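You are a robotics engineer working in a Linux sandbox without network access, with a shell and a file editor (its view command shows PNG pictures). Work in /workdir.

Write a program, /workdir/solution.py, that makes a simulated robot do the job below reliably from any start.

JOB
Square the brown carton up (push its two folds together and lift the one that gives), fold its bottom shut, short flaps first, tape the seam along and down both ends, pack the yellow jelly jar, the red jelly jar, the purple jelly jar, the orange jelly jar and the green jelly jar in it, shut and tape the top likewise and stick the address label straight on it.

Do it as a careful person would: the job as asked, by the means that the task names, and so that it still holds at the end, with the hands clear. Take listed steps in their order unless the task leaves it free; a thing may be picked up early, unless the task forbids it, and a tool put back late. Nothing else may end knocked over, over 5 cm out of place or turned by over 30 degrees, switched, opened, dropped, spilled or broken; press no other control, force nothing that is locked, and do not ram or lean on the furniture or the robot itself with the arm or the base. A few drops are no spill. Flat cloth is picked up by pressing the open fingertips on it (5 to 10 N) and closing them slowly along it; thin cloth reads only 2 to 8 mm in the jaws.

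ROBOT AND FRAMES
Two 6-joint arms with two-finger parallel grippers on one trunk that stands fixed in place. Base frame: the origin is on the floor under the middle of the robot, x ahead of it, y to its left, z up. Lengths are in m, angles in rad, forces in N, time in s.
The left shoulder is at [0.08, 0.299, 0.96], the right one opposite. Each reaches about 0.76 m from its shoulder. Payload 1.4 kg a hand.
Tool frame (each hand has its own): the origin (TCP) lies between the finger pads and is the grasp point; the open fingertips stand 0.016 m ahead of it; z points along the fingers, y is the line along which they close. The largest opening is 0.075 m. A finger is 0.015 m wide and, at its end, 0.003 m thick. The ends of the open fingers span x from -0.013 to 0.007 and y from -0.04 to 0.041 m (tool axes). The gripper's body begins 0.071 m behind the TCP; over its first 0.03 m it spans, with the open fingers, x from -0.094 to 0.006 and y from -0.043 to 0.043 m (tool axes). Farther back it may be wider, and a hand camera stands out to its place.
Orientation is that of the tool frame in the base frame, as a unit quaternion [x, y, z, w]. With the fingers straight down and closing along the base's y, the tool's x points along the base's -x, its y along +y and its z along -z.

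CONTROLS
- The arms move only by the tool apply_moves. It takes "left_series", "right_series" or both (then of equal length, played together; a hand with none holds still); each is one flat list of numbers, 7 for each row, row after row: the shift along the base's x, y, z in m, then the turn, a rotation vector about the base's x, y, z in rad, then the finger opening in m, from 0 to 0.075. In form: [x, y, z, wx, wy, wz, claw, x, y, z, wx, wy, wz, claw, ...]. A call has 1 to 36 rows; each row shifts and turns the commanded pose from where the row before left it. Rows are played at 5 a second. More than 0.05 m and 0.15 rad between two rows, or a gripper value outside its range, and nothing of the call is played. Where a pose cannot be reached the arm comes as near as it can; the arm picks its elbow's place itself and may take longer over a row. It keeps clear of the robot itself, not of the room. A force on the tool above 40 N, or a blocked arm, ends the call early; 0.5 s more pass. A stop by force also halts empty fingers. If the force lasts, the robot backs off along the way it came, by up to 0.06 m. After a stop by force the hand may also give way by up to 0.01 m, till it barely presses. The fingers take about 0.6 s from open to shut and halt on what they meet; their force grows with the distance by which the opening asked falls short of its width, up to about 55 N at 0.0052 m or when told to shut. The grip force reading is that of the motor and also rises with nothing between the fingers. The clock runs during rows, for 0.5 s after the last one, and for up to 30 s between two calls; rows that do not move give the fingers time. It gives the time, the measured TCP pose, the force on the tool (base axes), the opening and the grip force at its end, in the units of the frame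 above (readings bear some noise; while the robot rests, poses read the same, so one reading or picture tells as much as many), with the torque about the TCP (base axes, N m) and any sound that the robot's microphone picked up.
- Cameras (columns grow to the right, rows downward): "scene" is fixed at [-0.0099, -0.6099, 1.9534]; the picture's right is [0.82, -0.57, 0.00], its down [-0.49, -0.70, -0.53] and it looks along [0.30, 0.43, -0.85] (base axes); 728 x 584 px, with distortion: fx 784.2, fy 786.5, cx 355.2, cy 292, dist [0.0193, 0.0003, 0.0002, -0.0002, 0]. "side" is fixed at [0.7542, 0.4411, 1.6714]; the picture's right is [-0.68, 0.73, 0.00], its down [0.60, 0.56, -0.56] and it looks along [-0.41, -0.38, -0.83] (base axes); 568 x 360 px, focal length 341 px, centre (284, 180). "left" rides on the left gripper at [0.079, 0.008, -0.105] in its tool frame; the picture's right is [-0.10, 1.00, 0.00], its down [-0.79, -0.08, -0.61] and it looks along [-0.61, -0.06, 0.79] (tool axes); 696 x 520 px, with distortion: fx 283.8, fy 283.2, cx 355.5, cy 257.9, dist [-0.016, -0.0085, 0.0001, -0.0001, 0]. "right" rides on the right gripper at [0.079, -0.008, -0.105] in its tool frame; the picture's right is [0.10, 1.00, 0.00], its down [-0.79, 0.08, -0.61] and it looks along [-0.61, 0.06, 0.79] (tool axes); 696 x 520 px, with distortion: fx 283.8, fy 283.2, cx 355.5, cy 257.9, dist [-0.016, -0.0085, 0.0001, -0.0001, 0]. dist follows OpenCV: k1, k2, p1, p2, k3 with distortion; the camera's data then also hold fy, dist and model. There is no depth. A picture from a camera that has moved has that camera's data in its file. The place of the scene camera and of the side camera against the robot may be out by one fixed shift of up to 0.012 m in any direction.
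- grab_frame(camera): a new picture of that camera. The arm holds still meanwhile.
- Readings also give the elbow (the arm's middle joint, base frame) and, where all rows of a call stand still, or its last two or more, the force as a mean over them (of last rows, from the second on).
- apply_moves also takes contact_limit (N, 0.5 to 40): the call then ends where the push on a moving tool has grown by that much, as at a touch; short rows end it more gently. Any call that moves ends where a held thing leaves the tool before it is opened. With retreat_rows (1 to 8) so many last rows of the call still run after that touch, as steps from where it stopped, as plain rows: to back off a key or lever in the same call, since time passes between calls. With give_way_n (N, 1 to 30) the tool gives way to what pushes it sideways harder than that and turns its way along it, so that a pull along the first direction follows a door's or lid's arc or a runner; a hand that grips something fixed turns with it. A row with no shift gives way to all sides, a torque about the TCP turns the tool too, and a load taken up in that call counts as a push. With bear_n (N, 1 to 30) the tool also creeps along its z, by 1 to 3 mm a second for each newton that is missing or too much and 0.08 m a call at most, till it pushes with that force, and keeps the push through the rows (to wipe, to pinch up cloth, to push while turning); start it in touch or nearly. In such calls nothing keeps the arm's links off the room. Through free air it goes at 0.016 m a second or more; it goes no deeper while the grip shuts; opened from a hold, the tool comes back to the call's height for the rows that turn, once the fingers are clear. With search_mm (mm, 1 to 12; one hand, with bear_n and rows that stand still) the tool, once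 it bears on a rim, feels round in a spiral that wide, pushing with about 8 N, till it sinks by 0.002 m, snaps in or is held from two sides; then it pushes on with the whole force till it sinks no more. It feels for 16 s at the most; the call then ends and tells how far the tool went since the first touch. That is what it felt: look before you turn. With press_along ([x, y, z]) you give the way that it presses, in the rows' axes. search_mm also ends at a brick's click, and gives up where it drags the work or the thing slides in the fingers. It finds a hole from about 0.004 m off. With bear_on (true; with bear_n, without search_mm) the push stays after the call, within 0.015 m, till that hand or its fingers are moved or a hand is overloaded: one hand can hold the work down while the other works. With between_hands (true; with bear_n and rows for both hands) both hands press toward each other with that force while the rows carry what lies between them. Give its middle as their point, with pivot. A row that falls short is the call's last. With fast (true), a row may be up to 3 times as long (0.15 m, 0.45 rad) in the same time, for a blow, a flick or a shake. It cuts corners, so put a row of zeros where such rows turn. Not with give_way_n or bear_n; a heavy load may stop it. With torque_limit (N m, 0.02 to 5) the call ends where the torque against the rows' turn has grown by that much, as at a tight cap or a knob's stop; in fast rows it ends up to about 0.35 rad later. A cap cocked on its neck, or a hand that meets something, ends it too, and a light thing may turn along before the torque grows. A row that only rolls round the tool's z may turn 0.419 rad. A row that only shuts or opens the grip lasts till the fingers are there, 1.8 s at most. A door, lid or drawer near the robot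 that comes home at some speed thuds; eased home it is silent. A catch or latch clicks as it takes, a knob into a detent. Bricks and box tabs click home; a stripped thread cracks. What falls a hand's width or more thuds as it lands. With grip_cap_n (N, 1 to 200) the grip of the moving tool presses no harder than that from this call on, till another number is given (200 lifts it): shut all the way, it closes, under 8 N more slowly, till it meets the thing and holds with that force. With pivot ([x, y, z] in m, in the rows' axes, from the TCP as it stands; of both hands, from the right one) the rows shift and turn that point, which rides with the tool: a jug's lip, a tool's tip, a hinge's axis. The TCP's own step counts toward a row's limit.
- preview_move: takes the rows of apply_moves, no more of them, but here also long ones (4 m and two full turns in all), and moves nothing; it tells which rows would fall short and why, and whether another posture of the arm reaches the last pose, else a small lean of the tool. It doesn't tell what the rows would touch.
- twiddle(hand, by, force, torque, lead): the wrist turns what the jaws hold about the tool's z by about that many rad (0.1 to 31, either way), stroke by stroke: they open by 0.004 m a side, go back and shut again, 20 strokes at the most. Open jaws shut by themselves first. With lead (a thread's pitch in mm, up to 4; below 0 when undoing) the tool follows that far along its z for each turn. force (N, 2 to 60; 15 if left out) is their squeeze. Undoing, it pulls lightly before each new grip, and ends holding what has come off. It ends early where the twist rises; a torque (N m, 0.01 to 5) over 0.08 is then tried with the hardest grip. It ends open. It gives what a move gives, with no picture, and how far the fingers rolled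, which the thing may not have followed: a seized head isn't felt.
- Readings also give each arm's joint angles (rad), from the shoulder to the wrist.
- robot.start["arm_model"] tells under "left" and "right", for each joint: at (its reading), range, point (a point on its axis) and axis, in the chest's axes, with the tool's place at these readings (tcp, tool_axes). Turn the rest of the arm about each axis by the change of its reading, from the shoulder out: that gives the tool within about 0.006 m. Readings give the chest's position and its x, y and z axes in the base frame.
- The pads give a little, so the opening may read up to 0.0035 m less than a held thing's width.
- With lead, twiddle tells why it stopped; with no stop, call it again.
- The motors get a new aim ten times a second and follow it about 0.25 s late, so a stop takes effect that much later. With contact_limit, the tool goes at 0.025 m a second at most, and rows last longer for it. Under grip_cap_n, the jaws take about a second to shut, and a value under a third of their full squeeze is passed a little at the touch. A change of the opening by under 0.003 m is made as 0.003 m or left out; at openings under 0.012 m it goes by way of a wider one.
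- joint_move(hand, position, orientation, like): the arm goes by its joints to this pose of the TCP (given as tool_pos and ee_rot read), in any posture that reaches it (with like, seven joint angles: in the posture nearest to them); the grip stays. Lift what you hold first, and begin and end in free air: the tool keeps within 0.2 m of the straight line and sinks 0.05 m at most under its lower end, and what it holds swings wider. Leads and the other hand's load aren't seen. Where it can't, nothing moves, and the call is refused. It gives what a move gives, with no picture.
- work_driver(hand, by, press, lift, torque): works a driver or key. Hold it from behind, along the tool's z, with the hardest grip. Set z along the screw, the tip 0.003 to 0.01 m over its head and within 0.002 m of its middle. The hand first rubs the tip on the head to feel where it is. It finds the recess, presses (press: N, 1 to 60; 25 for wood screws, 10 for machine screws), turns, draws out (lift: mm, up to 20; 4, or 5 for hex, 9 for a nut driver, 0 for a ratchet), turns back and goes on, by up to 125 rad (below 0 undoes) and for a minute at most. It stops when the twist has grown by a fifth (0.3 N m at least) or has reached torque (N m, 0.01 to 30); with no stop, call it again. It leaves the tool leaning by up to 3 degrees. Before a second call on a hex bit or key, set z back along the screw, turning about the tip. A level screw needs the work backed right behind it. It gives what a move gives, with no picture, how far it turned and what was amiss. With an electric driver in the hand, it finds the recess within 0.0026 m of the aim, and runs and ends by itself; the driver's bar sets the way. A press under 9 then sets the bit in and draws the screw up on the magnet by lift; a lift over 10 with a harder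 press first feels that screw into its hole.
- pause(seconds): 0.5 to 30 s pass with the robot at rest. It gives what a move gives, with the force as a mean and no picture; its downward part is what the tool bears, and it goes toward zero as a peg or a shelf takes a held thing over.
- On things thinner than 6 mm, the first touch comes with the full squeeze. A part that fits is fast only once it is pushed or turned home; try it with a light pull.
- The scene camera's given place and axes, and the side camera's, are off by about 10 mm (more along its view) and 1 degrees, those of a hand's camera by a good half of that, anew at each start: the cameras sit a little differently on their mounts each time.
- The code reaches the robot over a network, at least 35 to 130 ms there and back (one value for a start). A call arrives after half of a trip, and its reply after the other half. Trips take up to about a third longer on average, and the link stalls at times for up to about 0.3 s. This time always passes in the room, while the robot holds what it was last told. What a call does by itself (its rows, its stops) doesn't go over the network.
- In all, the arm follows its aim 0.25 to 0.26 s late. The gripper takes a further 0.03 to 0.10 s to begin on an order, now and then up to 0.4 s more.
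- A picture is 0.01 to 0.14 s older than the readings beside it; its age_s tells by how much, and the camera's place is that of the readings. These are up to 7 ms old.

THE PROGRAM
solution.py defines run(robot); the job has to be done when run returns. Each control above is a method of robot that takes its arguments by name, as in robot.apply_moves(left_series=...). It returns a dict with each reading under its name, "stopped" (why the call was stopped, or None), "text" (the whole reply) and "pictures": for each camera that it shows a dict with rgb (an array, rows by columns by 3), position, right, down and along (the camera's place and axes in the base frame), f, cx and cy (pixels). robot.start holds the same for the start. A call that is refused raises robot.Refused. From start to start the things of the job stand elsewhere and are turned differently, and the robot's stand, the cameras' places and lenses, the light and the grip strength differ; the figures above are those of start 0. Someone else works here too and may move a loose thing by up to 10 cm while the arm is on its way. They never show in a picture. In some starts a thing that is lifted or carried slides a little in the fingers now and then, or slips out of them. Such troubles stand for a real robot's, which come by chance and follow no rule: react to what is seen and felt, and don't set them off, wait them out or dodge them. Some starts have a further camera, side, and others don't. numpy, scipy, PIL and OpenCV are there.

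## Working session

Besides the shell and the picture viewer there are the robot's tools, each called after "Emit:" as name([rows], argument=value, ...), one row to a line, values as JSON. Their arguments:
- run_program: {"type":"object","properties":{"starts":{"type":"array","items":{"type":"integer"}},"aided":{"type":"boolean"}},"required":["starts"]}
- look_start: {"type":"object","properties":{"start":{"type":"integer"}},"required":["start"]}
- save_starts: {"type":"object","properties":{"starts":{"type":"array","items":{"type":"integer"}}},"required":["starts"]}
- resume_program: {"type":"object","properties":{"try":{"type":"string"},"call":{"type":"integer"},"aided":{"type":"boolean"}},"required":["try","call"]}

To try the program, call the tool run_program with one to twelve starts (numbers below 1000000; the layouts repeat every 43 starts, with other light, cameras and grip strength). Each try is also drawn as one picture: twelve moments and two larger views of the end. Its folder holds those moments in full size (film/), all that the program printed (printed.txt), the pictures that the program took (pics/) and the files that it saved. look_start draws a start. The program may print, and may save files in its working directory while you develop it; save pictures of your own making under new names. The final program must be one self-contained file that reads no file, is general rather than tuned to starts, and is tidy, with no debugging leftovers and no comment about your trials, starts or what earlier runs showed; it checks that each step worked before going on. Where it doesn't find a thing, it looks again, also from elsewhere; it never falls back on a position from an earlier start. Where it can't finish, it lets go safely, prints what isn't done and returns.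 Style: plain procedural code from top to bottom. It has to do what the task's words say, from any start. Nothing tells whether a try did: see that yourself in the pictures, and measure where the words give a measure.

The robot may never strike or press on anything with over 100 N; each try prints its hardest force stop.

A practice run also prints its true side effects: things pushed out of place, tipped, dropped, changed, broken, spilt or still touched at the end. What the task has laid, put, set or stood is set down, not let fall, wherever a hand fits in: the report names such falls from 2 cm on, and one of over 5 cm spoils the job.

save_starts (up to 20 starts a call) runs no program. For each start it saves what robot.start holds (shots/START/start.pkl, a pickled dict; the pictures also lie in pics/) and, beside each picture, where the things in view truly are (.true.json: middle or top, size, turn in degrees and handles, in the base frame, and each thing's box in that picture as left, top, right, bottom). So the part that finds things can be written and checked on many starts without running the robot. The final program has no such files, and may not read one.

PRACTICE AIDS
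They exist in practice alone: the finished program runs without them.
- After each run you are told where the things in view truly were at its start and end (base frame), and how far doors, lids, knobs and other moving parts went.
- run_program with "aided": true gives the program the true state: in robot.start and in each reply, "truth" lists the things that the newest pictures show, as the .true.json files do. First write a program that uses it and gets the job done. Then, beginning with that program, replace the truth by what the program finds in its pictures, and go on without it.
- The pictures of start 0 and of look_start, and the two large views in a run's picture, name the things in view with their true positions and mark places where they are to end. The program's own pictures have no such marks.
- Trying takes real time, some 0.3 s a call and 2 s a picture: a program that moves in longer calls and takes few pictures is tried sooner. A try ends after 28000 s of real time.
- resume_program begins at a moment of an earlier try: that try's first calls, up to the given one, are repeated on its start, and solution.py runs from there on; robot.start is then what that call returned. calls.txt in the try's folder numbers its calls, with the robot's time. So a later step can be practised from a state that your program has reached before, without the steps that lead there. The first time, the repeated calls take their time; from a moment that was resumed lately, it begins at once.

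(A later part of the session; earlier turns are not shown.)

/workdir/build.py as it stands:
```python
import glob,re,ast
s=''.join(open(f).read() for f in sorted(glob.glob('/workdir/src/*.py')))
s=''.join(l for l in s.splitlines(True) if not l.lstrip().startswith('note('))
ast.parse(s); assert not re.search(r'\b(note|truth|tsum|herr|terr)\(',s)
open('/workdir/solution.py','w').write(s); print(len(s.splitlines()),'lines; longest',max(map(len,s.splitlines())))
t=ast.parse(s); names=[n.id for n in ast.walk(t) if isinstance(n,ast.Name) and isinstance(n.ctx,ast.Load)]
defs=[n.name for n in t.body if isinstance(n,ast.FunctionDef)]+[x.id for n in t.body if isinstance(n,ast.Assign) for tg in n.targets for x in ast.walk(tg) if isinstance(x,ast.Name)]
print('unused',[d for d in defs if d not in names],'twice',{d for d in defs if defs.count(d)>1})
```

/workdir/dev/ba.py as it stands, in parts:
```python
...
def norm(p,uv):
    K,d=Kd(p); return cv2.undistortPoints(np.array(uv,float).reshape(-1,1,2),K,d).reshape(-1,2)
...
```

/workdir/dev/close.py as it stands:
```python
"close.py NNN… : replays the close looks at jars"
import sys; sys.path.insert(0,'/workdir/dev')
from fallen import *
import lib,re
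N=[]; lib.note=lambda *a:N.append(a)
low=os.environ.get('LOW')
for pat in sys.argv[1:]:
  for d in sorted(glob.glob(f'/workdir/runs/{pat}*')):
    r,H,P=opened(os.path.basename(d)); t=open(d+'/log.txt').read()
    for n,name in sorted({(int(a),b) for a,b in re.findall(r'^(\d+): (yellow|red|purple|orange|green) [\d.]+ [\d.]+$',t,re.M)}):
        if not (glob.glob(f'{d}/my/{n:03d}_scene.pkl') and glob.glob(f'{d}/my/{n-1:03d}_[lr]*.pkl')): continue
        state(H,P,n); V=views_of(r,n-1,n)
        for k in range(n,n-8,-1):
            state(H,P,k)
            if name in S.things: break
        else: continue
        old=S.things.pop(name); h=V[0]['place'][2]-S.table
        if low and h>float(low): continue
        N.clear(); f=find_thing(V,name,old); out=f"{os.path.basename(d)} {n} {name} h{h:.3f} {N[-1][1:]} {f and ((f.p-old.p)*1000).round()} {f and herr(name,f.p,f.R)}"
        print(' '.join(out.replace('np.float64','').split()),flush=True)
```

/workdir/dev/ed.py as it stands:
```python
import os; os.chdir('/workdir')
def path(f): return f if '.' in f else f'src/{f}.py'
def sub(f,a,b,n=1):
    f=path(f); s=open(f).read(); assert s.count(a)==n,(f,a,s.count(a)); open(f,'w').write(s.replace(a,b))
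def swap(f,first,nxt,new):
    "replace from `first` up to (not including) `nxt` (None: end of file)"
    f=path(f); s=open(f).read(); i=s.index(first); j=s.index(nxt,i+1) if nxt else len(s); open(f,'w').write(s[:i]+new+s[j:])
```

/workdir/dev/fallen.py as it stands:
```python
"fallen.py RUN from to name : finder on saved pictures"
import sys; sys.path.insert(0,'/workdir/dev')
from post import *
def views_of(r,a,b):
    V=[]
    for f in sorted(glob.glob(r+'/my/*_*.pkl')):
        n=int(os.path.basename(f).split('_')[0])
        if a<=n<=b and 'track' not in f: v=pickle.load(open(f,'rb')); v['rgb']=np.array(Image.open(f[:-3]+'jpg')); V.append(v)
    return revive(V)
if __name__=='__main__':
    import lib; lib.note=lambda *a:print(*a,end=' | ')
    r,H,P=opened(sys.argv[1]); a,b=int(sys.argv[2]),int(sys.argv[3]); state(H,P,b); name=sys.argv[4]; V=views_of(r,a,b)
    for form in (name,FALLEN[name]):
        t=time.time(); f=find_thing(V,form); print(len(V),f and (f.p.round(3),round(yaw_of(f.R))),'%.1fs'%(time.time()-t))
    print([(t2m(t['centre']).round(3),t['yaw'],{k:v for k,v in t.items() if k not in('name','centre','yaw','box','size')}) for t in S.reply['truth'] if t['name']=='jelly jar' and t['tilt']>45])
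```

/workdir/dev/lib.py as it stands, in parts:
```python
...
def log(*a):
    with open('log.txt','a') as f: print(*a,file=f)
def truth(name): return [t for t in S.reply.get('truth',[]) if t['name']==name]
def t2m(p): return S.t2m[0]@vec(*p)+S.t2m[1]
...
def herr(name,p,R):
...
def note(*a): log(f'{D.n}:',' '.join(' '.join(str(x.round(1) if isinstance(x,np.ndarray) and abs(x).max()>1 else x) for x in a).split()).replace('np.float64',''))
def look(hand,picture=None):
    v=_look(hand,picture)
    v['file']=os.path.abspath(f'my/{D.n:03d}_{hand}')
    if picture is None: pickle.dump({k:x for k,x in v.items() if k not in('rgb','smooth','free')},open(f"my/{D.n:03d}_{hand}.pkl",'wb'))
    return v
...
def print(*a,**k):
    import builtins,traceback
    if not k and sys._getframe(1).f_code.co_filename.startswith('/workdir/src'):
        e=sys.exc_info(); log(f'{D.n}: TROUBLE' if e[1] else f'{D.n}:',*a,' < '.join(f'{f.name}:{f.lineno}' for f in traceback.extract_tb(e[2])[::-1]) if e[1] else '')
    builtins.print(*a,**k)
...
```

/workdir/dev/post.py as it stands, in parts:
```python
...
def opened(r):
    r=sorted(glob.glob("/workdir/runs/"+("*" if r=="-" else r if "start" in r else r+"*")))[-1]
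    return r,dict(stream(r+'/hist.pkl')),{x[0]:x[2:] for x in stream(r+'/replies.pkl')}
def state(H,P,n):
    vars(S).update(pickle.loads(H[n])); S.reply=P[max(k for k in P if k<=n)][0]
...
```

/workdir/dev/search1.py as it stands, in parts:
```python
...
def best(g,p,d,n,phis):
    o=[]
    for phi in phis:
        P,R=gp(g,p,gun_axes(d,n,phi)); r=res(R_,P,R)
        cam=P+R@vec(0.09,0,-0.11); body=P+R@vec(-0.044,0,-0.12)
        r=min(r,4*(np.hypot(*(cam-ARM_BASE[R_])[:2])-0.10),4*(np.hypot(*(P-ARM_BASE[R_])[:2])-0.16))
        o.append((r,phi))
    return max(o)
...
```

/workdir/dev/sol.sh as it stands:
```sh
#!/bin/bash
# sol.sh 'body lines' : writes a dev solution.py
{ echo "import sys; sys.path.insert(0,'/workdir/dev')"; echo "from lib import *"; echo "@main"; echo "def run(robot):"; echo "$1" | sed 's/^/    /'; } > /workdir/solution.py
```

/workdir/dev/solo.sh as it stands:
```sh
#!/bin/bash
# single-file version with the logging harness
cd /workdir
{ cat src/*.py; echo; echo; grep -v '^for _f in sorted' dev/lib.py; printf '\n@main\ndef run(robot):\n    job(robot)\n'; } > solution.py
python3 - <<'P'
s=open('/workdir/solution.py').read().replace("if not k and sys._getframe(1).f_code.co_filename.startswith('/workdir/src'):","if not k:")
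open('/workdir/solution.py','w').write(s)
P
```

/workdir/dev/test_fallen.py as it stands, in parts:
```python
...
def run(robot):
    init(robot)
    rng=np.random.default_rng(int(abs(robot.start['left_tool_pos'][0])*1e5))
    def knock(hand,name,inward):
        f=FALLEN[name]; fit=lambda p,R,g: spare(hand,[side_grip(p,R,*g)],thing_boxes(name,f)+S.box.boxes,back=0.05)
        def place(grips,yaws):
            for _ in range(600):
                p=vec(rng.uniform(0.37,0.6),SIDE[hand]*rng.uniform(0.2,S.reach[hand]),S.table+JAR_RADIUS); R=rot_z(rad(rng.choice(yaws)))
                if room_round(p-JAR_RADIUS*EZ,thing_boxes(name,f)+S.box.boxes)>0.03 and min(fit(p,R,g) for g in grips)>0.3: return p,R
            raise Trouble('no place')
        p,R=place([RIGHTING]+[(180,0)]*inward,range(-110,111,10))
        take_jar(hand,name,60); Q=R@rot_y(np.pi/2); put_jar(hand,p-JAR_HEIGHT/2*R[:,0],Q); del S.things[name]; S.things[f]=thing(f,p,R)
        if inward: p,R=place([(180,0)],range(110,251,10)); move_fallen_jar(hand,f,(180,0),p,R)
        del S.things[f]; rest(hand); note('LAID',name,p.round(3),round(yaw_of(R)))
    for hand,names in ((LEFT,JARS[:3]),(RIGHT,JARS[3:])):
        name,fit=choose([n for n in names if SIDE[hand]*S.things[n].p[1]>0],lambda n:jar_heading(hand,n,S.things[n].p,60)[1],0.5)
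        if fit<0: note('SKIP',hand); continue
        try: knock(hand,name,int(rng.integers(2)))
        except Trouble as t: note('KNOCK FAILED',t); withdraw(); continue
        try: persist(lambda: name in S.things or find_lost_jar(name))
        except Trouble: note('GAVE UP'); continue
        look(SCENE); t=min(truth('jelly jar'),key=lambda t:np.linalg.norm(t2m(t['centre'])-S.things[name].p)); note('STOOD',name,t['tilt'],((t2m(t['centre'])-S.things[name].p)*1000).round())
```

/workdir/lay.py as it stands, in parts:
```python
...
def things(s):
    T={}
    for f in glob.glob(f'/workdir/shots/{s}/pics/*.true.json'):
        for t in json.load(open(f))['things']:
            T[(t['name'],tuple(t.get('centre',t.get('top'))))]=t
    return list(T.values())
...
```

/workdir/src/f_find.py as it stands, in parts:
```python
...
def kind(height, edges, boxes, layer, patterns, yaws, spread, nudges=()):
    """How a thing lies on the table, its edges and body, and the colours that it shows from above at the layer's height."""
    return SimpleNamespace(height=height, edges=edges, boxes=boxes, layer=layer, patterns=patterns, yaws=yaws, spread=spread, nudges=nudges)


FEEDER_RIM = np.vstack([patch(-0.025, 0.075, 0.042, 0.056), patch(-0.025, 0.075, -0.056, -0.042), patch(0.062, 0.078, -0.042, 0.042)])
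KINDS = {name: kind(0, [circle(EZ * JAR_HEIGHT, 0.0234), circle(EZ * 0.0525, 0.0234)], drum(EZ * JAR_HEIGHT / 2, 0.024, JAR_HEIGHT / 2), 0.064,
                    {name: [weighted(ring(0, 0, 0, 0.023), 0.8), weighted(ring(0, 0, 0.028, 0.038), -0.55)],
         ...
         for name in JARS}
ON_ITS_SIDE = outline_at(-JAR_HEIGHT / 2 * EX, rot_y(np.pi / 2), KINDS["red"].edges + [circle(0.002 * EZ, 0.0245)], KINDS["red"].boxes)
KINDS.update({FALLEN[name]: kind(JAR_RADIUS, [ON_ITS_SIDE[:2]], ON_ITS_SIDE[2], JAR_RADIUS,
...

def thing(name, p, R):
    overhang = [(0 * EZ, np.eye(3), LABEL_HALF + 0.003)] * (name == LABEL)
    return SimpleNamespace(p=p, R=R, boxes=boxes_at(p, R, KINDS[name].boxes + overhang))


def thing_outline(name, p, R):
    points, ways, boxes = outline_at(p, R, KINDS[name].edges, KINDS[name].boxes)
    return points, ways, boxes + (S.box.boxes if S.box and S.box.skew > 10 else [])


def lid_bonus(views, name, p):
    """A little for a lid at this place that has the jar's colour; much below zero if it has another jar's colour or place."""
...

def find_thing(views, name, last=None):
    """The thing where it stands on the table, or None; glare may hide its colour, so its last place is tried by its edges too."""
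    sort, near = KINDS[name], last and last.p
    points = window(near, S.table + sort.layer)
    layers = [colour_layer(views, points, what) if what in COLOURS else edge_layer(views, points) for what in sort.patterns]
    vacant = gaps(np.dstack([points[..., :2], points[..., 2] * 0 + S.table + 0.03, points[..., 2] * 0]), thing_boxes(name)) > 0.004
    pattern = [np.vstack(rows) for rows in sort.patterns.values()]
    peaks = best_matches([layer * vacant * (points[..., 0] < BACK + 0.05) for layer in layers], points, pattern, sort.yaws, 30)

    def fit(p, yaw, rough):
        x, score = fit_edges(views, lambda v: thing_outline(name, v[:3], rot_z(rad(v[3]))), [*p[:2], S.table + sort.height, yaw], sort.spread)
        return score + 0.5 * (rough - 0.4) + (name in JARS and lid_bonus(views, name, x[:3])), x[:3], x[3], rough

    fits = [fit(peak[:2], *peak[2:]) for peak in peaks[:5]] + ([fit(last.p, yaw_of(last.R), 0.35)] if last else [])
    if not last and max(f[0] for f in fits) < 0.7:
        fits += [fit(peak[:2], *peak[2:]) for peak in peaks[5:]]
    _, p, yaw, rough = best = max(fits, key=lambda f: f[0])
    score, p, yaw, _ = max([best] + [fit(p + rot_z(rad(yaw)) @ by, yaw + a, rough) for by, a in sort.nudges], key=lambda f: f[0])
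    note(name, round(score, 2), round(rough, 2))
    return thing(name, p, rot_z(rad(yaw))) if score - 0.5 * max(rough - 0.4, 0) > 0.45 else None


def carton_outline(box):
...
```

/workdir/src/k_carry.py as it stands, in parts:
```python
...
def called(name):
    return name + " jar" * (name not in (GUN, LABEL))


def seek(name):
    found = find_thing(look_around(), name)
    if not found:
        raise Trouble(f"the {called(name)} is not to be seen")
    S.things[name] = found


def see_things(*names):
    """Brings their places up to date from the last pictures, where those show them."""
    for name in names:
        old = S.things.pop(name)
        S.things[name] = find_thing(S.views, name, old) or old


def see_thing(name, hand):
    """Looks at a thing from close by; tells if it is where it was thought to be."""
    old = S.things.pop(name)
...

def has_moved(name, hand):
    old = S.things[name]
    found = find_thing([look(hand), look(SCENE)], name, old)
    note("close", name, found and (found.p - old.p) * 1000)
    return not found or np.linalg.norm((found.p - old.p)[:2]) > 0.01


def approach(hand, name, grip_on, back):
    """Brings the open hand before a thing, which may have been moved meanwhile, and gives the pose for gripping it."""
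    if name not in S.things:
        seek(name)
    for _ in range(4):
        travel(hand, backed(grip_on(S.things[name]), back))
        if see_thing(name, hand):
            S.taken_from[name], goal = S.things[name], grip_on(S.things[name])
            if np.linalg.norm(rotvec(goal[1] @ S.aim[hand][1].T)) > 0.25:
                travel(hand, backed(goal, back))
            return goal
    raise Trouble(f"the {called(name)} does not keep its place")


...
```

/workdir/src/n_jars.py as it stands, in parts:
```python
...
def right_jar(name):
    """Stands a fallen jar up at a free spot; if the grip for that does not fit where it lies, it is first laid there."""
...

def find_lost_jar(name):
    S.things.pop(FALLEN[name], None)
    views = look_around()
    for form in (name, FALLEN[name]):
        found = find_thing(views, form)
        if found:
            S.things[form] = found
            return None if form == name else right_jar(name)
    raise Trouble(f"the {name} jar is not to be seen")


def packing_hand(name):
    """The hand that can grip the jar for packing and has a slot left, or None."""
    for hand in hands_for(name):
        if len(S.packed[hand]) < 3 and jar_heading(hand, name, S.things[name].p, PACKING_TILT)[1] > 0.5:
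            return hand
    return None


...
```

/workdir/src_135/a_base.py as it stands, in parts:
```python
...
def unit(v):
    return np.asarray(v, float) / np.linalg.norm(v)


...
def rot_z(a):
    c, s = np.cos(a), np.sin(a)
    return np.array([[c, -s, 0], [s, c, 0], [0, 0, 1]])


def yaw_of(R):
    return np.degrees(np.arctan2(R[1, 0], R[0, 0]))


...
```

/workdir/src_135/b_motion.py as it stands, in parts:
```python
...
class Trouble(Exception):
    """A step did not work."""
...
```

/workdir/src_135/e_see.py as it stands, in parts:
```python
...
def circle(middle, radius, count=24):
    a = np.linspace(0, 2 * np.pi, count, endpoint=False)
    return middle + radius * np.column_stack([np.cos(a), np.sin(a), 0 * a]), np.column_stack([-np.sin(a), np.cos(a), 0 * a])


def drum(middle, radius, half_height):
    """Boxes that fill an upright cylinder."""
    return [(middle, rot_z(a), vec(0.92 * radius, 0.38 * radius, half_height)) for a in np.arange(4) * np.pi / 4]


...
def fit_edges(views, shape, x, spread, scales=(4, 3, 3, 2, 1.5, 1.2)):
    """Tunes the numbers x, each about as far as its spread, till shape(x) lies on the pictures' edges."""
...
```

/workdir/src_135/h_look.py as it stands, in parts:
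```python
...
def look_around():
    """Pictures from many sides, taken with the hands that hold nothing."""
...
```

```bash
cd /workdir; cat > dev/close2.py <<'P'
"local fit scores at true and false places"
import sys; sys.path.insert(0,'/workdir/dev')
from fallen import *
import lib,re
lib.note=lambda *a:0; rng=np.random.default_rng(0); rows=[]
for pat in sys.argv[1:]:
  for d in sorted(glob.glob(f'/workdir/runs/{pat}*')):
    r,H,P=opened(os.path.basename(d)); t=open(d+'/log.txt').read()
    for n,name in sorted({(int(a),b) for a,b in re.findall(r'^(\d+): (yellow|red|purple|orange|green) [\d.]+ [\d.]+$',t,re.M)}):
        if not (glob.glob(f'{d}/my/{n:03d}_scene.pkl') and glob.glob(f'{d}/my/{n-1:03d}_[lr]*.pkl')): continue
        state(H,P,n); V=views_of(r,n-1,n)
        for k in range(n,n-8,-1):
            state(H,P,k)
            if name in S.things: break
        else: continue
        old=S.things.pop(name); h=V[0]['place'][2]-S.table
        e=herr(name,old.p,old.R)
        if np.abs(np.array(e.strip('[]').split(),float)).max()>12: continue
        sort=KINDS[name]; base=sort.edges[:2]; row=[h]
        for edges in (base,base+[circle(0.002*EZ,0.0245)]):
            sort.edges=edges
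            def fit(p):
                x,sc=fit_edges(V,lambda v:thing_outline(name,v[:3],rot_z(rad(v[3]))),[*p[:2],S.table,0],sort.spread)
                return (sc+lid_bonus(V,name,x[:3]))*(np.linalg.norm(x[:2]-p[:2])<0.012)
            rng=np.random.default_rng(n)
            row+=[fit(old.p),max(fit(old.p+rot_z(rng.uniform(0,7))@EX*rng.uniform(0.03,0.1)) for _ in range(5))]
        sort.edges=base; rows.append(row)
rows=np.array(rows)
for m in (rows[:,0]<0.1,rows[:,0]>=0.1):
    print(m.sum()); print(np.percentile(rows[m,1:],[0,5,25,50,75,95,100],axis=0).round(2))
P
time python3 dev/close2.py 136 135 134
```

```text
28
[[0.36 0.17 0.45 0.16]
 [0.45 0.28 0.49 0.24]
 [0.58 0.33 0.59 0.28]
 [0.64 0.35 0.64 0.32]
 [0.72 0.39 0.7  0.37]
 [0.79 0.48 0.78 0.42]
 [0.86 0.49 0.8  0.44]]
188
[[0.52 0.09 0.57 0.12]
 [0.67 0.14 0.68 0.14]
 [0.76 0.2  0.73 0.19]
 [0.78 0.23 0.76 0.22]
 [0.81 0.27 0.79 0.25]
 [0.86 0.34 0.82 0.3 ]
 [0.9  0.45 0.88 0.45]]
real	0m35.823s
user	0m35.655s
sys	0m0.303s
```

```bash
cd /workdir; python3 - <<'P'
import sys; sys.path.insert(0,'dev')
from ed import *
sub('f_find','''kind(0, [circle(EZ * JAR_HEIGHT, 0.0234), circle(EZ * 0.0525, 0.0234)], drum(EZ * JAR_HEIGHT / 2, 0.024, JAR_HEIGHT / 2), 0.064,''','''kind(0, JAR_EDGES, JAR_BODY, 0.064,''')
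sub('f_find','''FEEDER_RIM = np''','''JAR_EDGES = [circle(EZ * JAR_HEIGHT, 0.0234), circle(EZ * 0.0525, 0.0234), circle(EZ * 0.002, 0.0245)]
JAR_BODY = drum(EZ * JAR_HEIGHT / 2, 0.024, JAR_HEIGHT / 2)
FEEDER_RIM = np''')
sub('f_find','''KINDS["red"].edges + [circle(0.002 * EZ, 0.0245)], KINDS["red"].boxes)''','JAR_EDGES, JAR_BODY)')
sub('f_find','''def find_thing(views''','''def fit_thing(views, name, p, yaw):
    """How well the thing fits the pictures near this place, and where it does so best."""
    sort = KINDS[name]
    x, score = fit_edges(views, lambda v: thing_outline(name, v[:3], rot_z(rad(v[3]))), [*p[:2], S.table + sort.height, yaw], sort.spread)
    return score + (name in JARS and lid_bonus(views, name, x[:3])), x[:3], x[3]


def find_thing(views''')
sub('f_find','''        x, score = fit_edges(views, lambda v: thing_outline(name, v[:3], rot_z(rad(v[3]))), [*p[:2], S.table + sort.height, yaw], sort.spread)
        return score + 0.5 * (rough - 0.4) + (name in JARS and lid_bonus(views, name, x[:3])), x[:3], x[3], rough
''','''        score, p, yaw = fit_thing(views, name, p, yaw)
        return score + 0.5 * (rough - 0.4), p, yaw, rough
''')
sub('f_find','yaw_of(last.R), 0.35)]','yaw_of(last.R), 0.6 if name in JARS else 0.35)]')
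swap('k_carry','def has_moved','def approach','''def has_moved(name, hand):
    old = S.things[name].p
    score, p, _ = fit_thing([look(hand), look(SCENE)], name, old, 0)
    note("close", name, round(score, 2), (p - old) * 1000)
    return score < 0.45 or np.linalg.norm((p - old)[:2]) > 0.01


''')
P
LOW=0.14 python3 dev/close.py 136 135 134 | cut -c5-
cat > /tmp/f.py <<'P'
import sys; sys.path.insert(0,'/workdir/dev')
from fallen import *
import lib,re
N=[]; lib.note=lambda *a:N.append(a)
for d in sorted(glob.glob('/workdir/runs/136*')):
    r,H,P=opened(os.path.basename(d)); t=open(d+'/log.txt').read()
    for n,name,yaw in re.findall(r'^(\d+): LAID (\w+) \[.*\] (-?\d+)',t,re.M):
        n=int(n); state(H,P,n+39); V=views_of(r,n+1,n+40); out=[]
        for form in (name,FALLEN[name]): f=find_thing(V,form); out.append((N[-1][1:],f and round(yaw_of(f.R))))
        print(d[-3:],name,yaw,len(V),str(out).replace('np.float64',''),end=' ')
        for m in re.findall(rf'^(\d+): thing fallen {name}',t,re.M):
            m=int(m)
            if m>n and m-4 in H:
                state(H,P,m); W=views_of(r,m-1,m); state(H,P,m-2); old=S.things.pop(FALLEN[name]); g=find_thing(W,FALLEN[name],old); print(f'{round(yaw_of(old.R))}>{g and round(yaw_of(g.R))}',end=' ')
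        print()
P
python3 /tmp/f.py
```

```text
start200 44 red h0.059 ((0.96), (0.79)) [1. 2. 0.] [0 0 2]
start200 49 red h0.038 ((0.72), 0.6) [ 3. 2. -0.] [2 1 2]
start201 44 yellow h0.063 ((0.73), 0.6) [ 2. -0. 0.] [2 1 1]
start201 48 yellow h0.043 ((0.66), 0.6) [ 1. 1. -1.] [1 2 0]
start201 144 orange h0.063 ((0.83), (0.73)) [5. 1. 1.] [4 -3 2]
start201 149 orange h0.043 ((0.55), 0.6) None None
start202 44 yellow h0.061 ((0.64), 0.6) [ 0. 0. -1.] [1 -1 0]
start202 88 yellow h0.060 ((0.66), 0.6) [ 1. 1. -1.] [1 -1 0]
start202 132 yellow h0.063 ((0.68), 0.6) [ 1. 2. -1.] [1 -1 0]
start202 176 yellow h0.063 ((0.73), 0.6) [ 1. 2. -1.] [1 -1 0]
start202 226 orange h0.071 ((0.84), (0.66)) [ 1. -0. 0.] [1 2 1]
start202 230 orange h0.052 ((0.71), 0.6) [ 1. -0. 1.] [0 2 1]
start203 44 yellow h0.071 ((1.09), (1.0)) [2. 0. 1.] [3 1 2]
start203 48 yellow h0.045 ((0.8), 0.6) [ 1. -1. 0.] [2 0 2]
start203 120 orange h0.064 ((0.68), 0.6) [ 1. -2. 0.] [5 1 2]
start203 124 orange h0.045 ((0.56), 0.6) [-3. -2. -0.] [1 1 2]
start204 44 yellow h0.070 ((0.73), (0.66)) [3. 2. 1.] [4 -2 2]
start204 48 yellow h0.048 ((0.88), (0.79)) [-1. 4. 0.] [0 0 2]
start204 229 orange h0.063 ((0.96), (0.84)) [-1. -0. -0.] [0 -2 1]
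start204 234 orange h0.041 ((0.73), 0.6) [ 0. 0. -1.] [1 -1 1]
start205 44 yellow h0.063 ((1.0), (0.9)) [-1. 1. -0.] [-1 1 1]
start205 49 yellow h0.043 ((0.75), 0.6) [-2. 2. 0.] [-2 3 1]
start206 44 red h0.071 ((1.11), (1.02)) [ 1. -1. 0.] [0 0 2]
start206 49 red h0.044 ((0.82), 0.6) [ 0. -0. -0.] [0 1 2]
start206 153 orange h0.059 ((0.87), (0.83)) [2. 0. 0.] [2 2 3]
start206 158 orange h0.041 ((0.71), (0.43)) [ -19. -208. -1.] [-20 -206 2]
start207 44 red h0.063 ((0.79), 0.6) [ 1. -0. 0.] [0 0 2]
start207 48 red h0.043 ((0.74), 0.6) [-0. 2. -1.] [-1 2 1]
start192 44 yellow h0.129 ((0.92), (0.74)) [ 0. -0. 0.] [0 -1 1]
start138 44 yellow h0.114 ((0.96), (0.71)) [-4. -0. 1.] [2 1 1]
200 red -150 13 [(((0.34), (0.24)), None), (((0.77), (0.7)), -150)] Traceback (most recent call last):
  File "/tmp/f.py", line 14, in <module>
    state(H,P,m); W=views_of(r,m-1,m); state(H,P,m-2); old=S.things.pop(FALLEN[name]); g=find_thing(W,FALLEN[name],old); print(f'{round(yaw_of(old.R))}>{g and round(yaw_of(g.R))}',end=' ')
                                                           ~~~~~~~~~~~~^^^^^^^^^^^^^^
KeyError: 'fallen red'
```

```bash
cd /workdir; sed -i 's/return score < 0.45 or np.linalg.norm((p - old)/return score < 0.4 or np.linalg.norm((p - old)/' src/k_carry.py
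sed -i 's/state(H,P,m-2); old=/state(H,P,m-1); k=m-1\n                while FALLEN[name] not in S.things: k-=1; state(H,P,k)\n                old=/' /tmp/f.py; python3 /tmp/f.py
cat > /tmp/g.py <<'P'
import sys; sys.path.insert(0,'/workdir/dev')
from fallen import *
import lib,re
lib.note=lambda *a:0; rows=[]
for pat in ('134','135'):
  for d in sorted(glob.glob(f'/workdir/runs/{pat}*')):
    r,H,P=opened(os.path.basename(d)); t=open(d+'/log.txt').read()
    for n,name in sorted({(int(a),b) for a,b in re.findall(r'^(\d+): thing (yellow|red|purple|orange|green) ',t,re.M)}):
        state(H,P,n); V=views_of(r,n-1,n)
        for k in range(n,n-8,-1):
            state(H,P,k)
            if name in S.things: break
        old=S.things.pop(name); row=[]
        for edges in (JAR_EDGES[:2],JAR_EDGES,JAR_EDGES[:2]+[circle(0.003*EZ,0.0235)],JAR_EDGES[:2]+[circle(0.001*EZ,0.0225)]):
            KINDS[name].edges=edges; sc,p,_=fit_thing(V,name,old.p,0); R=V[0]['axes']; x=unit(R[:,1]*(1,1,0))
            c=p+0.0325*EZ; e=min((c-t2m(t['centre']) for t in truth('jelly jar')),key=np.linalg.norm); row.append([sc,e@x*1000,e@np.cross(EZ,x)*1000,e[2]*1000])
        if np.abs(row[0]).max()<10: rows.append(row)
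rows=np.array(rows); print(len(rows)); print(rows.mean(0)); print(rows.std(0))
P
python3 /tmp/g.py
```

```text
200 red -150 13 [(((0.34), (0.24)), None), (((0.77), (0.7)), -150)] -150>-150 105>-74 -74>109 108>107 
201 yellow -120 13 [(((0.23), (0.29)), None), (((0.82), (0.58)), -119)] -119>59 59>60 
202 orange 110 13 [(((0.46), (0.43)), None), (((0.82), (0.79)), 110)] 110>109 
203 yellow -80 13 [(((0.37), (0.39)), None), (((0.76), (0.72)), -81)] -81>-79 
204 yellow 120 13 [(((0.27), (0.26)), None), (((0.75), (0.54)), 119)] 119>120 -75>103 104>-78 -78>105 105>-78 -78>105 104>-75 -77>-76 
204 orange 50 13 [(((0.26), (0.29)), None), (((0.32), (0.39)), None)] 
205 yellow 130 13 [(((0.37), (0.35)), None), (((0.67), (0.55)), 127)] 128>129 135>136 
206 red -130 13 [(((0.44), (0.35)), None), (((0.88), (0.82)), -130)] -130>-132 105>106 
207 red 110 13 [(((0.41), (0.41)), None), (((0.78), (0.78)), 107)] 
187
[[0.778 0.504 0.209 0.688]
 [0.76  0.523 0.176 0.745]
 [0.762 0.441 0.165 0.731]
 [0.77  0.47  0.183 0.71 ]]
[[0.057 1.635 1.52  0.92 ]
 [0.046 1.449 1.489 0.924]
 [0.051 1.489 1.487 0.926]
 [0.054 1.619 1.509 0.927]]
```

```bash
cd /workdir; python3 - <<'P'
import sys; sys.path.insert(0,'dev')
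from ed import *
sub('f_find','''def thing(name, p, R):
    overhang = [(0 * EZ, np.eye(3), LABEL_HALF + 0.003)] * (name == LABEL)
    return SimpleNamespace(p=p, R=R, boxes''','''def thing(name, p, R, score=0):
    overhang = [(0 * EZ, np.eye(3), LABEL_HALF + 0.003)] * (name == LABEL)
    return SimpleNamespace(p=p, R=R, score=score, boxes''')
sub('f_find','''    note(name, round(score, 2), round(rough, 2))
    return thing(name, p, rot_z(rad(yaw))) if''','''    note(name, round(score, 2), round(rough, 2))
    if last and name in FALLEN.values():
        yaw += 180 * ((rot_z(rad(yaw))[:, 0] @ last.R[:, 0]) < 0)
    return thing(name, p, rot_z(rad(yaw)), score) if''')
swap('k_carry','def seek','def see_things','''def seek(name):
    """Looks for a thing all over the table, and stands it up if it is a jar that has fallen over."""
    forms = [name, FALLEN[name]] if name in JARS else [name]
    for form in forms:
        S.things.pop(form, None)
    views = look_around()
    found = {form: find_thing(views, form) for form in forms}
    form = max(forms, key=lambda f: found[f].score if found[f] else 0)
    if not found[form]:
        raise Trouble(f"the {called(name)} is not to be seen")
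    S.things[form] = found[form]
    if form != name:
        right_jar(name)


''')
swap('n_jars','def find_lost_jar','def packing_hand','')
sub('n_jars','find_lost_jar(name)','seek(name)',2)
P
cat > /tmp/h.py <<'P'
import sys; sys.path.insert(0,'/workdir/dev')
from fallen import *
import lib,re
N=[]; lib.note=lambda *a:N.append(a)
for d in sorted(glob.glob('/workdir/runs/136*'))[:5]:
    r,H,P=opened(os.path.basename(d)); state(H,P,41); V=views_of(r,8,32)+views_of(r,40,40)
    for name in JARS:
        old=S.things.pop(name)
        for form in (name,FALLEN[name]): f=find_thing(V,form); print(N[-1][1],end=' ')
        S.things[name]=old; print(end='| ')
    print(len(V))
P
python3 /tmp/h.py
```

```text
0.39 0.53 | Traceback (most recent call last):
  File "/tmp/h.py", line 8, in <module>
    old=S.things.pop(name)
KeyError: 'red'
```

```bash
cd /workdir; cat > /tmp/h.py <<'P'
import sys; sys.path.insert(0,'/workdir/dev')
from fallen import *
import lib,re
N=[]; lib.note=lambda *a:N.append(a)
for d in sorted(glob.glob('/workdir/runs/136*'))[:6]:
    r,H,P=opened(os.path.basename(d)); t=open(d+'/log.txt').read()
    n=int(re.findall(r'^(\d+): LAID',t,re.M)[0]); state(H,P,n+39); V=views_of(r,n+1,n+40)
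    for name in JARS:
        if name not in S.things: continue
        old=S.things.pop(name)
        for form in (name,FALLEN[name]): f=find_thing(V,form); print(N[-1][1],end=' ')
        S.things[name]=old; print(end='| ')
    print(len(V))
P
python3 /tmp/h.py
```

```text
0.73 0.39 | 1.09 0.31 | 1.06 0.5 | 1.12 0.48 | 13
1.08 0.42 | 1.13 0.37 | 1.09 0.56 | 0.91 0.51 | 13
0.97 0.48 | 1.02 0.42 | 1.1 0.38 | 0.86 0.2 | 13
1.01 0.51 | 1.19 0.4 | 1.12 0.58 | 1.09 0.54 | 13
1.12 0.46 | 1.06 0.34 | 1.13 0.49 | 1.17 0.42 | 13
1.08 0.47 | 1.03 0.35 | 1.18 0.5 | 1.11 0.51 | 13
```

```bash
cd /workdir; ls -d runs/1[23][0-9]_* | sed 's/runs\///' | awk -F_start '{r[$2%43]=r[$2%43] " " $1} END{for(i=0;i<43;i++) print i":" r[i]}' | tr '\n' ';'; echo; sed -i 's/find_lost_jar/seek/' dev/test_fallen.py; dev/sol.sh "job(robot)"; python3 dev/dry.py | cut -c1-600; python3 build.py; df -h /workdir | tail -1
```

```text
0: 123 124 125 133;1: 124 125 133 134 135;2: 126 133;3: 124 125 133;4: 126 134;5: 123 124 125 134;6: 126 127 134;7: 126 134 135;8: 124 125 134;9: 126 133 134;10: 126 127 129 130;11: 126 127 134 135;12: 124 125 134 135;13: 126 127 129 130;14: 127 135;15: 127 135;16: 127 135;17: 120 121 122 123 125 135;18: 127 129 130;19: 124 125 126 133;20: 127 135;21: 125 135;22: 127 129 135;23: 124 126 127 133 134;24: 127 135;25: 129;26: 129;27: 129;28: 129 136;29: 124 125 126 133 134 136;30: 129 136;31: 129 130 136;32: 129 130 136;33: 129 130 136;34: 126 133 134 136;35: 124 125 133 136;36: 130;37: 130;38: 125 133;39: 130;40: 130 133;41: 130;42: 130;
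end 0 909
travel.l[r0.04 ] travel.r[r0.04 ] together.l[r0.11 ] together.r[r0.04 R-0 ] stand_up.r[r0.10 ] fold.r[r0.04 ] close.l[O-17 B-15] turn_far_flap.r[r0.04 ] let_go_of_flap.r[r0.11 ] let_go_of_flap.l[r0.10 ] close.r[r0.12 O-17 B-15] roll.r[O-5 ] roll.l[O-5 ] lift_off.l[r0.14 ] hand_over.r[O-17 ] hand_over.l[O-17 ] set_down.r[B-14] take_jar.l[r0.14 ] pack_jar.l[r0.04 ] set_down.l[B-14] take_jar.r[r0.04 ] pack_jar.r[r0.04 ] take_label.l[B-3]
2673 lines; longest 160
unused ['force', 'run'] twice {'LABEL', 'GUN', 'KINDS'}
/dev/vda        252G  4.6G   77G   6% /
```

```bash
cd /workdir; rm -rf runs/136_*/pics runs/134_*/my; cp -r src src_137; dev/solo.sh; python3 -c "import ast;ast.parse(open('solution.py').read())"
```

```text
(no output)
```

Emit:
run_program(starts=[193,240,241,242,243,245,246,251,252,254,256,257], aided=true)

```text
start 193: the program ran to its end; ended at 1277 s after 858 calls; force stops 0; side effects: none; picture: runs/137_start193/film.png
truly, at the start (base frame, m): brown carton middle [0.495, -0.065, 0.742], turned -90.0 degrees; jelly jar middle [0.672, -0.096, 0.772], turned -157.0 degrees; brown carton inside top [0.45, -0.065, 0.818], turned -90.0 degrees; jelly jar middle [0.462, 0.168, 0.772], turned 123.0 degrees; jelly jar middle [0.485, 0.089, 0.772], turned 15.0 degrees; jelly jar middle [0.542, -0.636, 0.772], turned 100.0 degrees; jelly jar middle [0.387, -0.619, 0.772], turned -133.0 degrees; address label middle [0.59, 0.155, 0.815], turned -90.0 degrees; brown carton right bottom flap middle [0.41, -0.25, 0.744], turned to -0.0 degrees (shut 90.0, open 0.0); gift tag box middle [0.62, 0.385, 0.755], turned -82.0 degrees; red tape gun middle [0.539, -0.453, 0.769], turned 5.0 degrees; brown carton back bottom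 flap middle [0.406, -0.215, 0.751], turned to 0.0 degrees (shut 90.0, open 0.0); brown carton right wall middle [0.495, -0.25, 0.744], turned to 2.0 degrees (shut 90.0, open 0.0)
truly, at the end (base frame, m): brown carton middle [0.488, -0.015, 0.792], turned -113.0 degrees; jelly jar middle [0.443, -0.038, 0.779], turned -28.0 degrees; brown carton inside top [0.418, 0.016, 0.748], turned -113.0 degrees; jelly jar middle [0.432, 0.09, 0.78], turned 8.0 degrees; jelly jar middle [0.375, -0.05, 0.78], turned 48.0 degrees; jelly jar middle [0.472, 0.035, 0.779], turned -175.0 degrees; jelly jar middle [0.381, 0.03, 0.776], turned 173.0 degrees; address label middle [0.59, 0.155, 0.815], turned -90.0 degrees; brown carton right top flap middle [0.373, -0.089, 0.877], turned to 1.2 degrees (shut 90.0, open 0.0); brown carton back top flap middle [0.346, 0.04, 0.881], turned to 0.8 degrees (shut 90.0, open 0.0); brown carton left top flap middle [0.454, 0.096, 0.871], turned to 32.7 degrees (shut 90.0, open 0.0); brown carton right wall middle [0.372, -0.09, 0.792], turned to 87.6 degrees (shut 90.0, open 0.0); brown carton left wall middle [0.461, 0.115, 0.792], turned to 87.6 degrees (shut 90.0, open 0.0); brown carton back wall middle [0.345, 0.04, 0.792], turned to 92.4 degrees (shut 90.0, open 0.0); brown carton front top flap middle [0.488, -0.015, 0.881], turned to 1.0 degrees (shut 90.0, open 0.0); brown carton left bottom flap middle [0.447, 0.08, 0.745], turned to 89.7 degrees (shut 90.0, open 0.0)
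truly, parts that move: brown carton right bottom flap turns from 90 (shut) to 0 (open) degrees: -0 at the start, -0.1 to 109.9 on the way, 89.7 at the end; brown carton back bottom flap turns from 90 (shut) to 0 (open) degrees: 0 at the start, -14.4 to 90.3 on the way, 90 at the end; brown carton right wall turns from 90 (shut) to 0 (open) degrees: 2 at the start, 2 to 103.7 on the way, 87.6 at the end; brown carton back wall turns from 90 (shut) to 0 (open) degrees: 178 at the start, 76.3 to 178 on the way, 92.4 at the end; brown carton right top flap turns from 90 (shut) to 0 (open) degrees: -0 at the start, -0 to 2.6 on the way, 1.2 at the end; brown carton back top flap turns from 90 (shut) to 0 (open) degrees: 0 at the start, -0.6 to 5.6 on the way, 0.8 at the end; brown carton front bottom flap turns from 90 (shut) to 0 (open) degrees: 0 at the start, -9.9 to 90.3 on the way, 90 at the end; brown carton left bottom flap turns from 90 (shut) to 0 (open) degrees: 0 at the start, 0 to 100.3 on the way, 89.7 at the end
shut and tape: a flap did not fold
shut and tape: a flap did not fold
shut and tape: a flap did not fold
shut and tape: a flap did not fold
shut and tape: a flap did not fold
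shut and tape: a flap did not fold
shut and tape: a flap did not fold
shut and tape: a flap did not fold

start 240: the program ran to its end; ended at 1415 s after 908 calls; force stops 0; side effects: none; picture: runs/137_start240/film.png
truly, at the start (base frame, m): brown carton middle [0.473, 0.059, 0.742], turned -102.0 degrees; jelly jar middle [0.414, 0.297, 0.772], turned -71.0 degrees; brown carton inside top [0.43, 0.068, 0.818], turned -102.0 degrees; jelly jar middle [0.471, 0.462, 0.772], turned 170.0 degrees; jelly jar middle [0.637, 0.431, 0.772], turned -23.0 degrees; jelly jar middle [0.404, -0.411, 0.772], turned 81.0 degrees; jelly jar middle [0.436, -0.522, 0.772], turned 11.0 degrees; address label middle [0.621, 0.292, 0.815], turned -100.0 degrees; red tape gun middle [0.55, -0.293, 0.769], turned -2.0 degrees; brown carton right bottom flap middle [0.353, -0.105, 0.744], turned to -0.0 degrees (shut 90.0, open 0.0); brown carton right wall middle [0.436, -0.123, 0.744], turned to 2.0 degrees (shut 90.0, open 0.0)
truly, at the end (base frame, m): brown carton middle [0.522, -0.1, 0.792], turned -158.0 degrees; jelly jar middle [0.557, 0.011, 0.78], turned 133.0 degrees; brown carton inside top [0.493, -0.028, 0.748], turned -158.0 degrees; jelly jar middle [0.487, -0.018, 0.776], turned 166.0 degrees; jelly jar middle [0.483, -0.078, 0.779], turned -159.0 degrees; jelly jar middle [0.547, -0.056, 0.779], turned 115.0 degrees; address label middle [0.481, -0.004, 0.845], turned -68.0 degrees; brown carton right top flap middle [0.423, -0.056, 0.839], turned to 89.9 degrees (shut 90.0, open 0.0); brown carton right wall middle [0.388, -0.071, 0.792], turned to 88.7 degrees (shut 90.0, open 0.0); brown carton front top flap middle [0.507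, -0.064, 0.843], turned to 89.9 degrees (shut 90.0, open 0.0); brown carton back wall middle [0.461, 0.042, 0.792], turned to 91.3 degrees (shut 90.0, open 0.0); brown carton back top flap middle [0.475, 0.006, 0.843], turned to 90.2 degrees (shut 90.0, open 0.0); red tape gun middle [0.546, -0.296, 0.769], turned -1.0 degrees; brown carton front bottom flap middle [0.507, -0.064, 0.742], turned to 90.0 degrees (shut 90.0, open 0.0); brown carton back bottom flap middle [0.475, 0.006, 0.742], turned to 90.0 degrees (shut 90.0, open 0.0); brown carton left top flap middle [0.56, -0.002, 0.839], turned to 89.9 degrees (shut 90.0, open 0.0)
truly, parts that move: brown carton right bottom flap turns from 90 (shut) to 0 (open) degrees: -0 at the start, -0.1 to 100.6 on the way, 89.7 at the end; brown carton right wall turns from 90 (shut) to 0 (open) degrees: 2 at the start, 2 to 93.8 on the way, 88.7 at the end; brown carton left bottom flap turns from 90 (shut) to 0 (open) degrees: 0 at the start, 0 to 97.4 on the way, 89.7 at the end; brown carton back bottom flap turns from 90 (shut) to 0 (open) degrees: 0 at the start, -12.2 to 90.3 on the way, 90 at the end; brown carton front bottom flap turns from 90 (shut) to 0 (open) degrees: 0 at the start, -10.5 to 90.3 on the way, 90 at the end; brown carton right top flap turns from 90 (shut) to 0 (open) degrees: -0 at the start, -0 to 108.7 on the way, 89.9 at the end; brown carton left wall turns from 90 (shut) to 0 (open) degrees: 2 at the start, 2 to 110.9 on the way, 88.7 at the end; brown carton back wall turns from 90 (shut) to 0 (open) degrees: 178 at the start, 69.1 to 178 on the way, 91.3 at the end

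start 241: the program ran to its end; ended at 1371 s after 887 calls; force stops 0; side effects: none; picture: runs/137_start241/film.png
truly, at the start (base frame, m): brown carton middle [0.449, 0.043, 0.742], turned -92.0 degrees; jelly jar middle [0.45, 0.22, 0.772], turned -59.0 degrees; brown carton inside top [0.404, 0.044, 0.818], turned -92.0 degrees; jelly jar middle [0.401, 0.385, 0.772], turned 28.0 degrees; jelly jar middle [0.536, 0.366, 0.772], turned 88.0 degrees; jelly jar middle [0.425, -0.44, 0.772], turned 123.0 degrees; jelly jar middle [0.543, -0.566, 0.772], turned -47.0 degrees; address label middle [0.624, 0.265, 0.815], turned -103.0 degrees; red tape gun middle [0.524, -0.295, 0.769], turned 5.0 degrees; brown carton right bottom flap middle [0.359, -0.14, 0.744], turned to -0.0 degrees (shut 90.0, open 0.0); brown carton back bottom flap middle [0.356, -0.105, 0.751], turned to 0.0 degrees (shut 90.0, open 0.0); brown carton right wall middle [0.444, -0.142, 0.744], turned to 2.0 degrees (shut 90.0, open 0.0); brown carton back wall middle [0.445, -0.107, 0.751], turned to 178.0 degrees (shut 90.0, open 0.0); parcel twine middle [0.66, -0.54, 0.778], turned -90.0 degrees
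truly, at the end (base frame, m): brown carton middle [0.507, -0.097, 0.792], turned -161.0 degrees; jelly jar middle [0.545, 0.014, 0.78], turned -97.0 degrees; brown carton inside top [0.482, -0.024, 0.748], turned -161.0 degrees; jelly jar middle [0.404, -0.036, 0.78], turned 35.0 degrees; jelly jar middle [0.475, -0.008, 0.776], turned -169.0 degrees; jelly jar middle [0.458, -0.077, 0.779], turned -123.0 degrees; jelly jar middle [0.532, -0.052, 0.779], turned -16.0 degrees; address label middle [0.475, -0.002, 0.846], turned -72.0 degrees; brown carton right top flap middle [0.41, -0.048, 0.839], turned to 89.9 degrees (shut 90.0, open 0.0); brown carton right wall middle [0.374, -0.061, 0.792], turned to 88.4 degrees (shut 90.0, open 0.0); brown carton front top flap middle [0.494, -0.061, 0.843], turned to 90.2 degrees (shut 90.0, open 0.0); red tape gun middle [0.524, -0.295, 0.769], turned 4.0 degrees; brown carton back top flap middle [0.466, 0.011, 0.843], turned to 90.2 degrees (shut 90.0, open 0.0); brown carton back wall middle [0.453, 0.047, 0.792], turned to 91.6 degrees (shut 90.0, open 0.0); brown carton left top flap middle [0.55, -0.002, 0.839], turned to 89.9 degrees (shut 90.0, open 0.0); brown carton back bottom flap middle [0.466, 0.011, 0.742], turned to 90.0 degrees (shut 90.0, open 0.0)
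truly, parts that move: brown carton right bottom flap turns from 90 (shut) to 0 (open) degrees: -0 at the start, -1.4 to 111.4 on the way, 89.7 at the end; brown carton back bottom flap turns from 90 (shut) to 0 (open) degrees: 0 at the start, -12.7 to 90.3 on the way, 90 at the end; brown carton right wall turns from 90 (shut) to 0 (open) degrees: 2 at the start, 2 to 95.6 on the way, 88.4 at the end; brown carton back wall turns from 90 (shut) to 0 (open) degrees: 178 at the start, 68.9 to 178 on the way, 91.6 at the end; brown carton left bottom flap turns from 90 (shut) to 0 (open) degrees: 0 at the start, 0 to 103.7 on the way, 89.7 at the end; brown carton right top flap turns from 90 (shut) to 0 (open) degrees: -0 at the start, -0 to 109.7 on the way, 89.9 at the end; brown carton back top flap turns from 90 (shut) to 0 (open) degrees: 0 at the start, -6.8 to 90.3 on the way, 90.2 at the end; brown carton left wall turns from 90 (shut) to 0 (open) degrees: 2 at the start, 2 to 111.1 on the way, 88.4 at the end
pack jar: the orange jar is no longer between the fingers

start 242: the program ran to its end; ended at 1658 s after 1105 calls; force stops 0; side effects: none; picture: runs/137_start242/film.png
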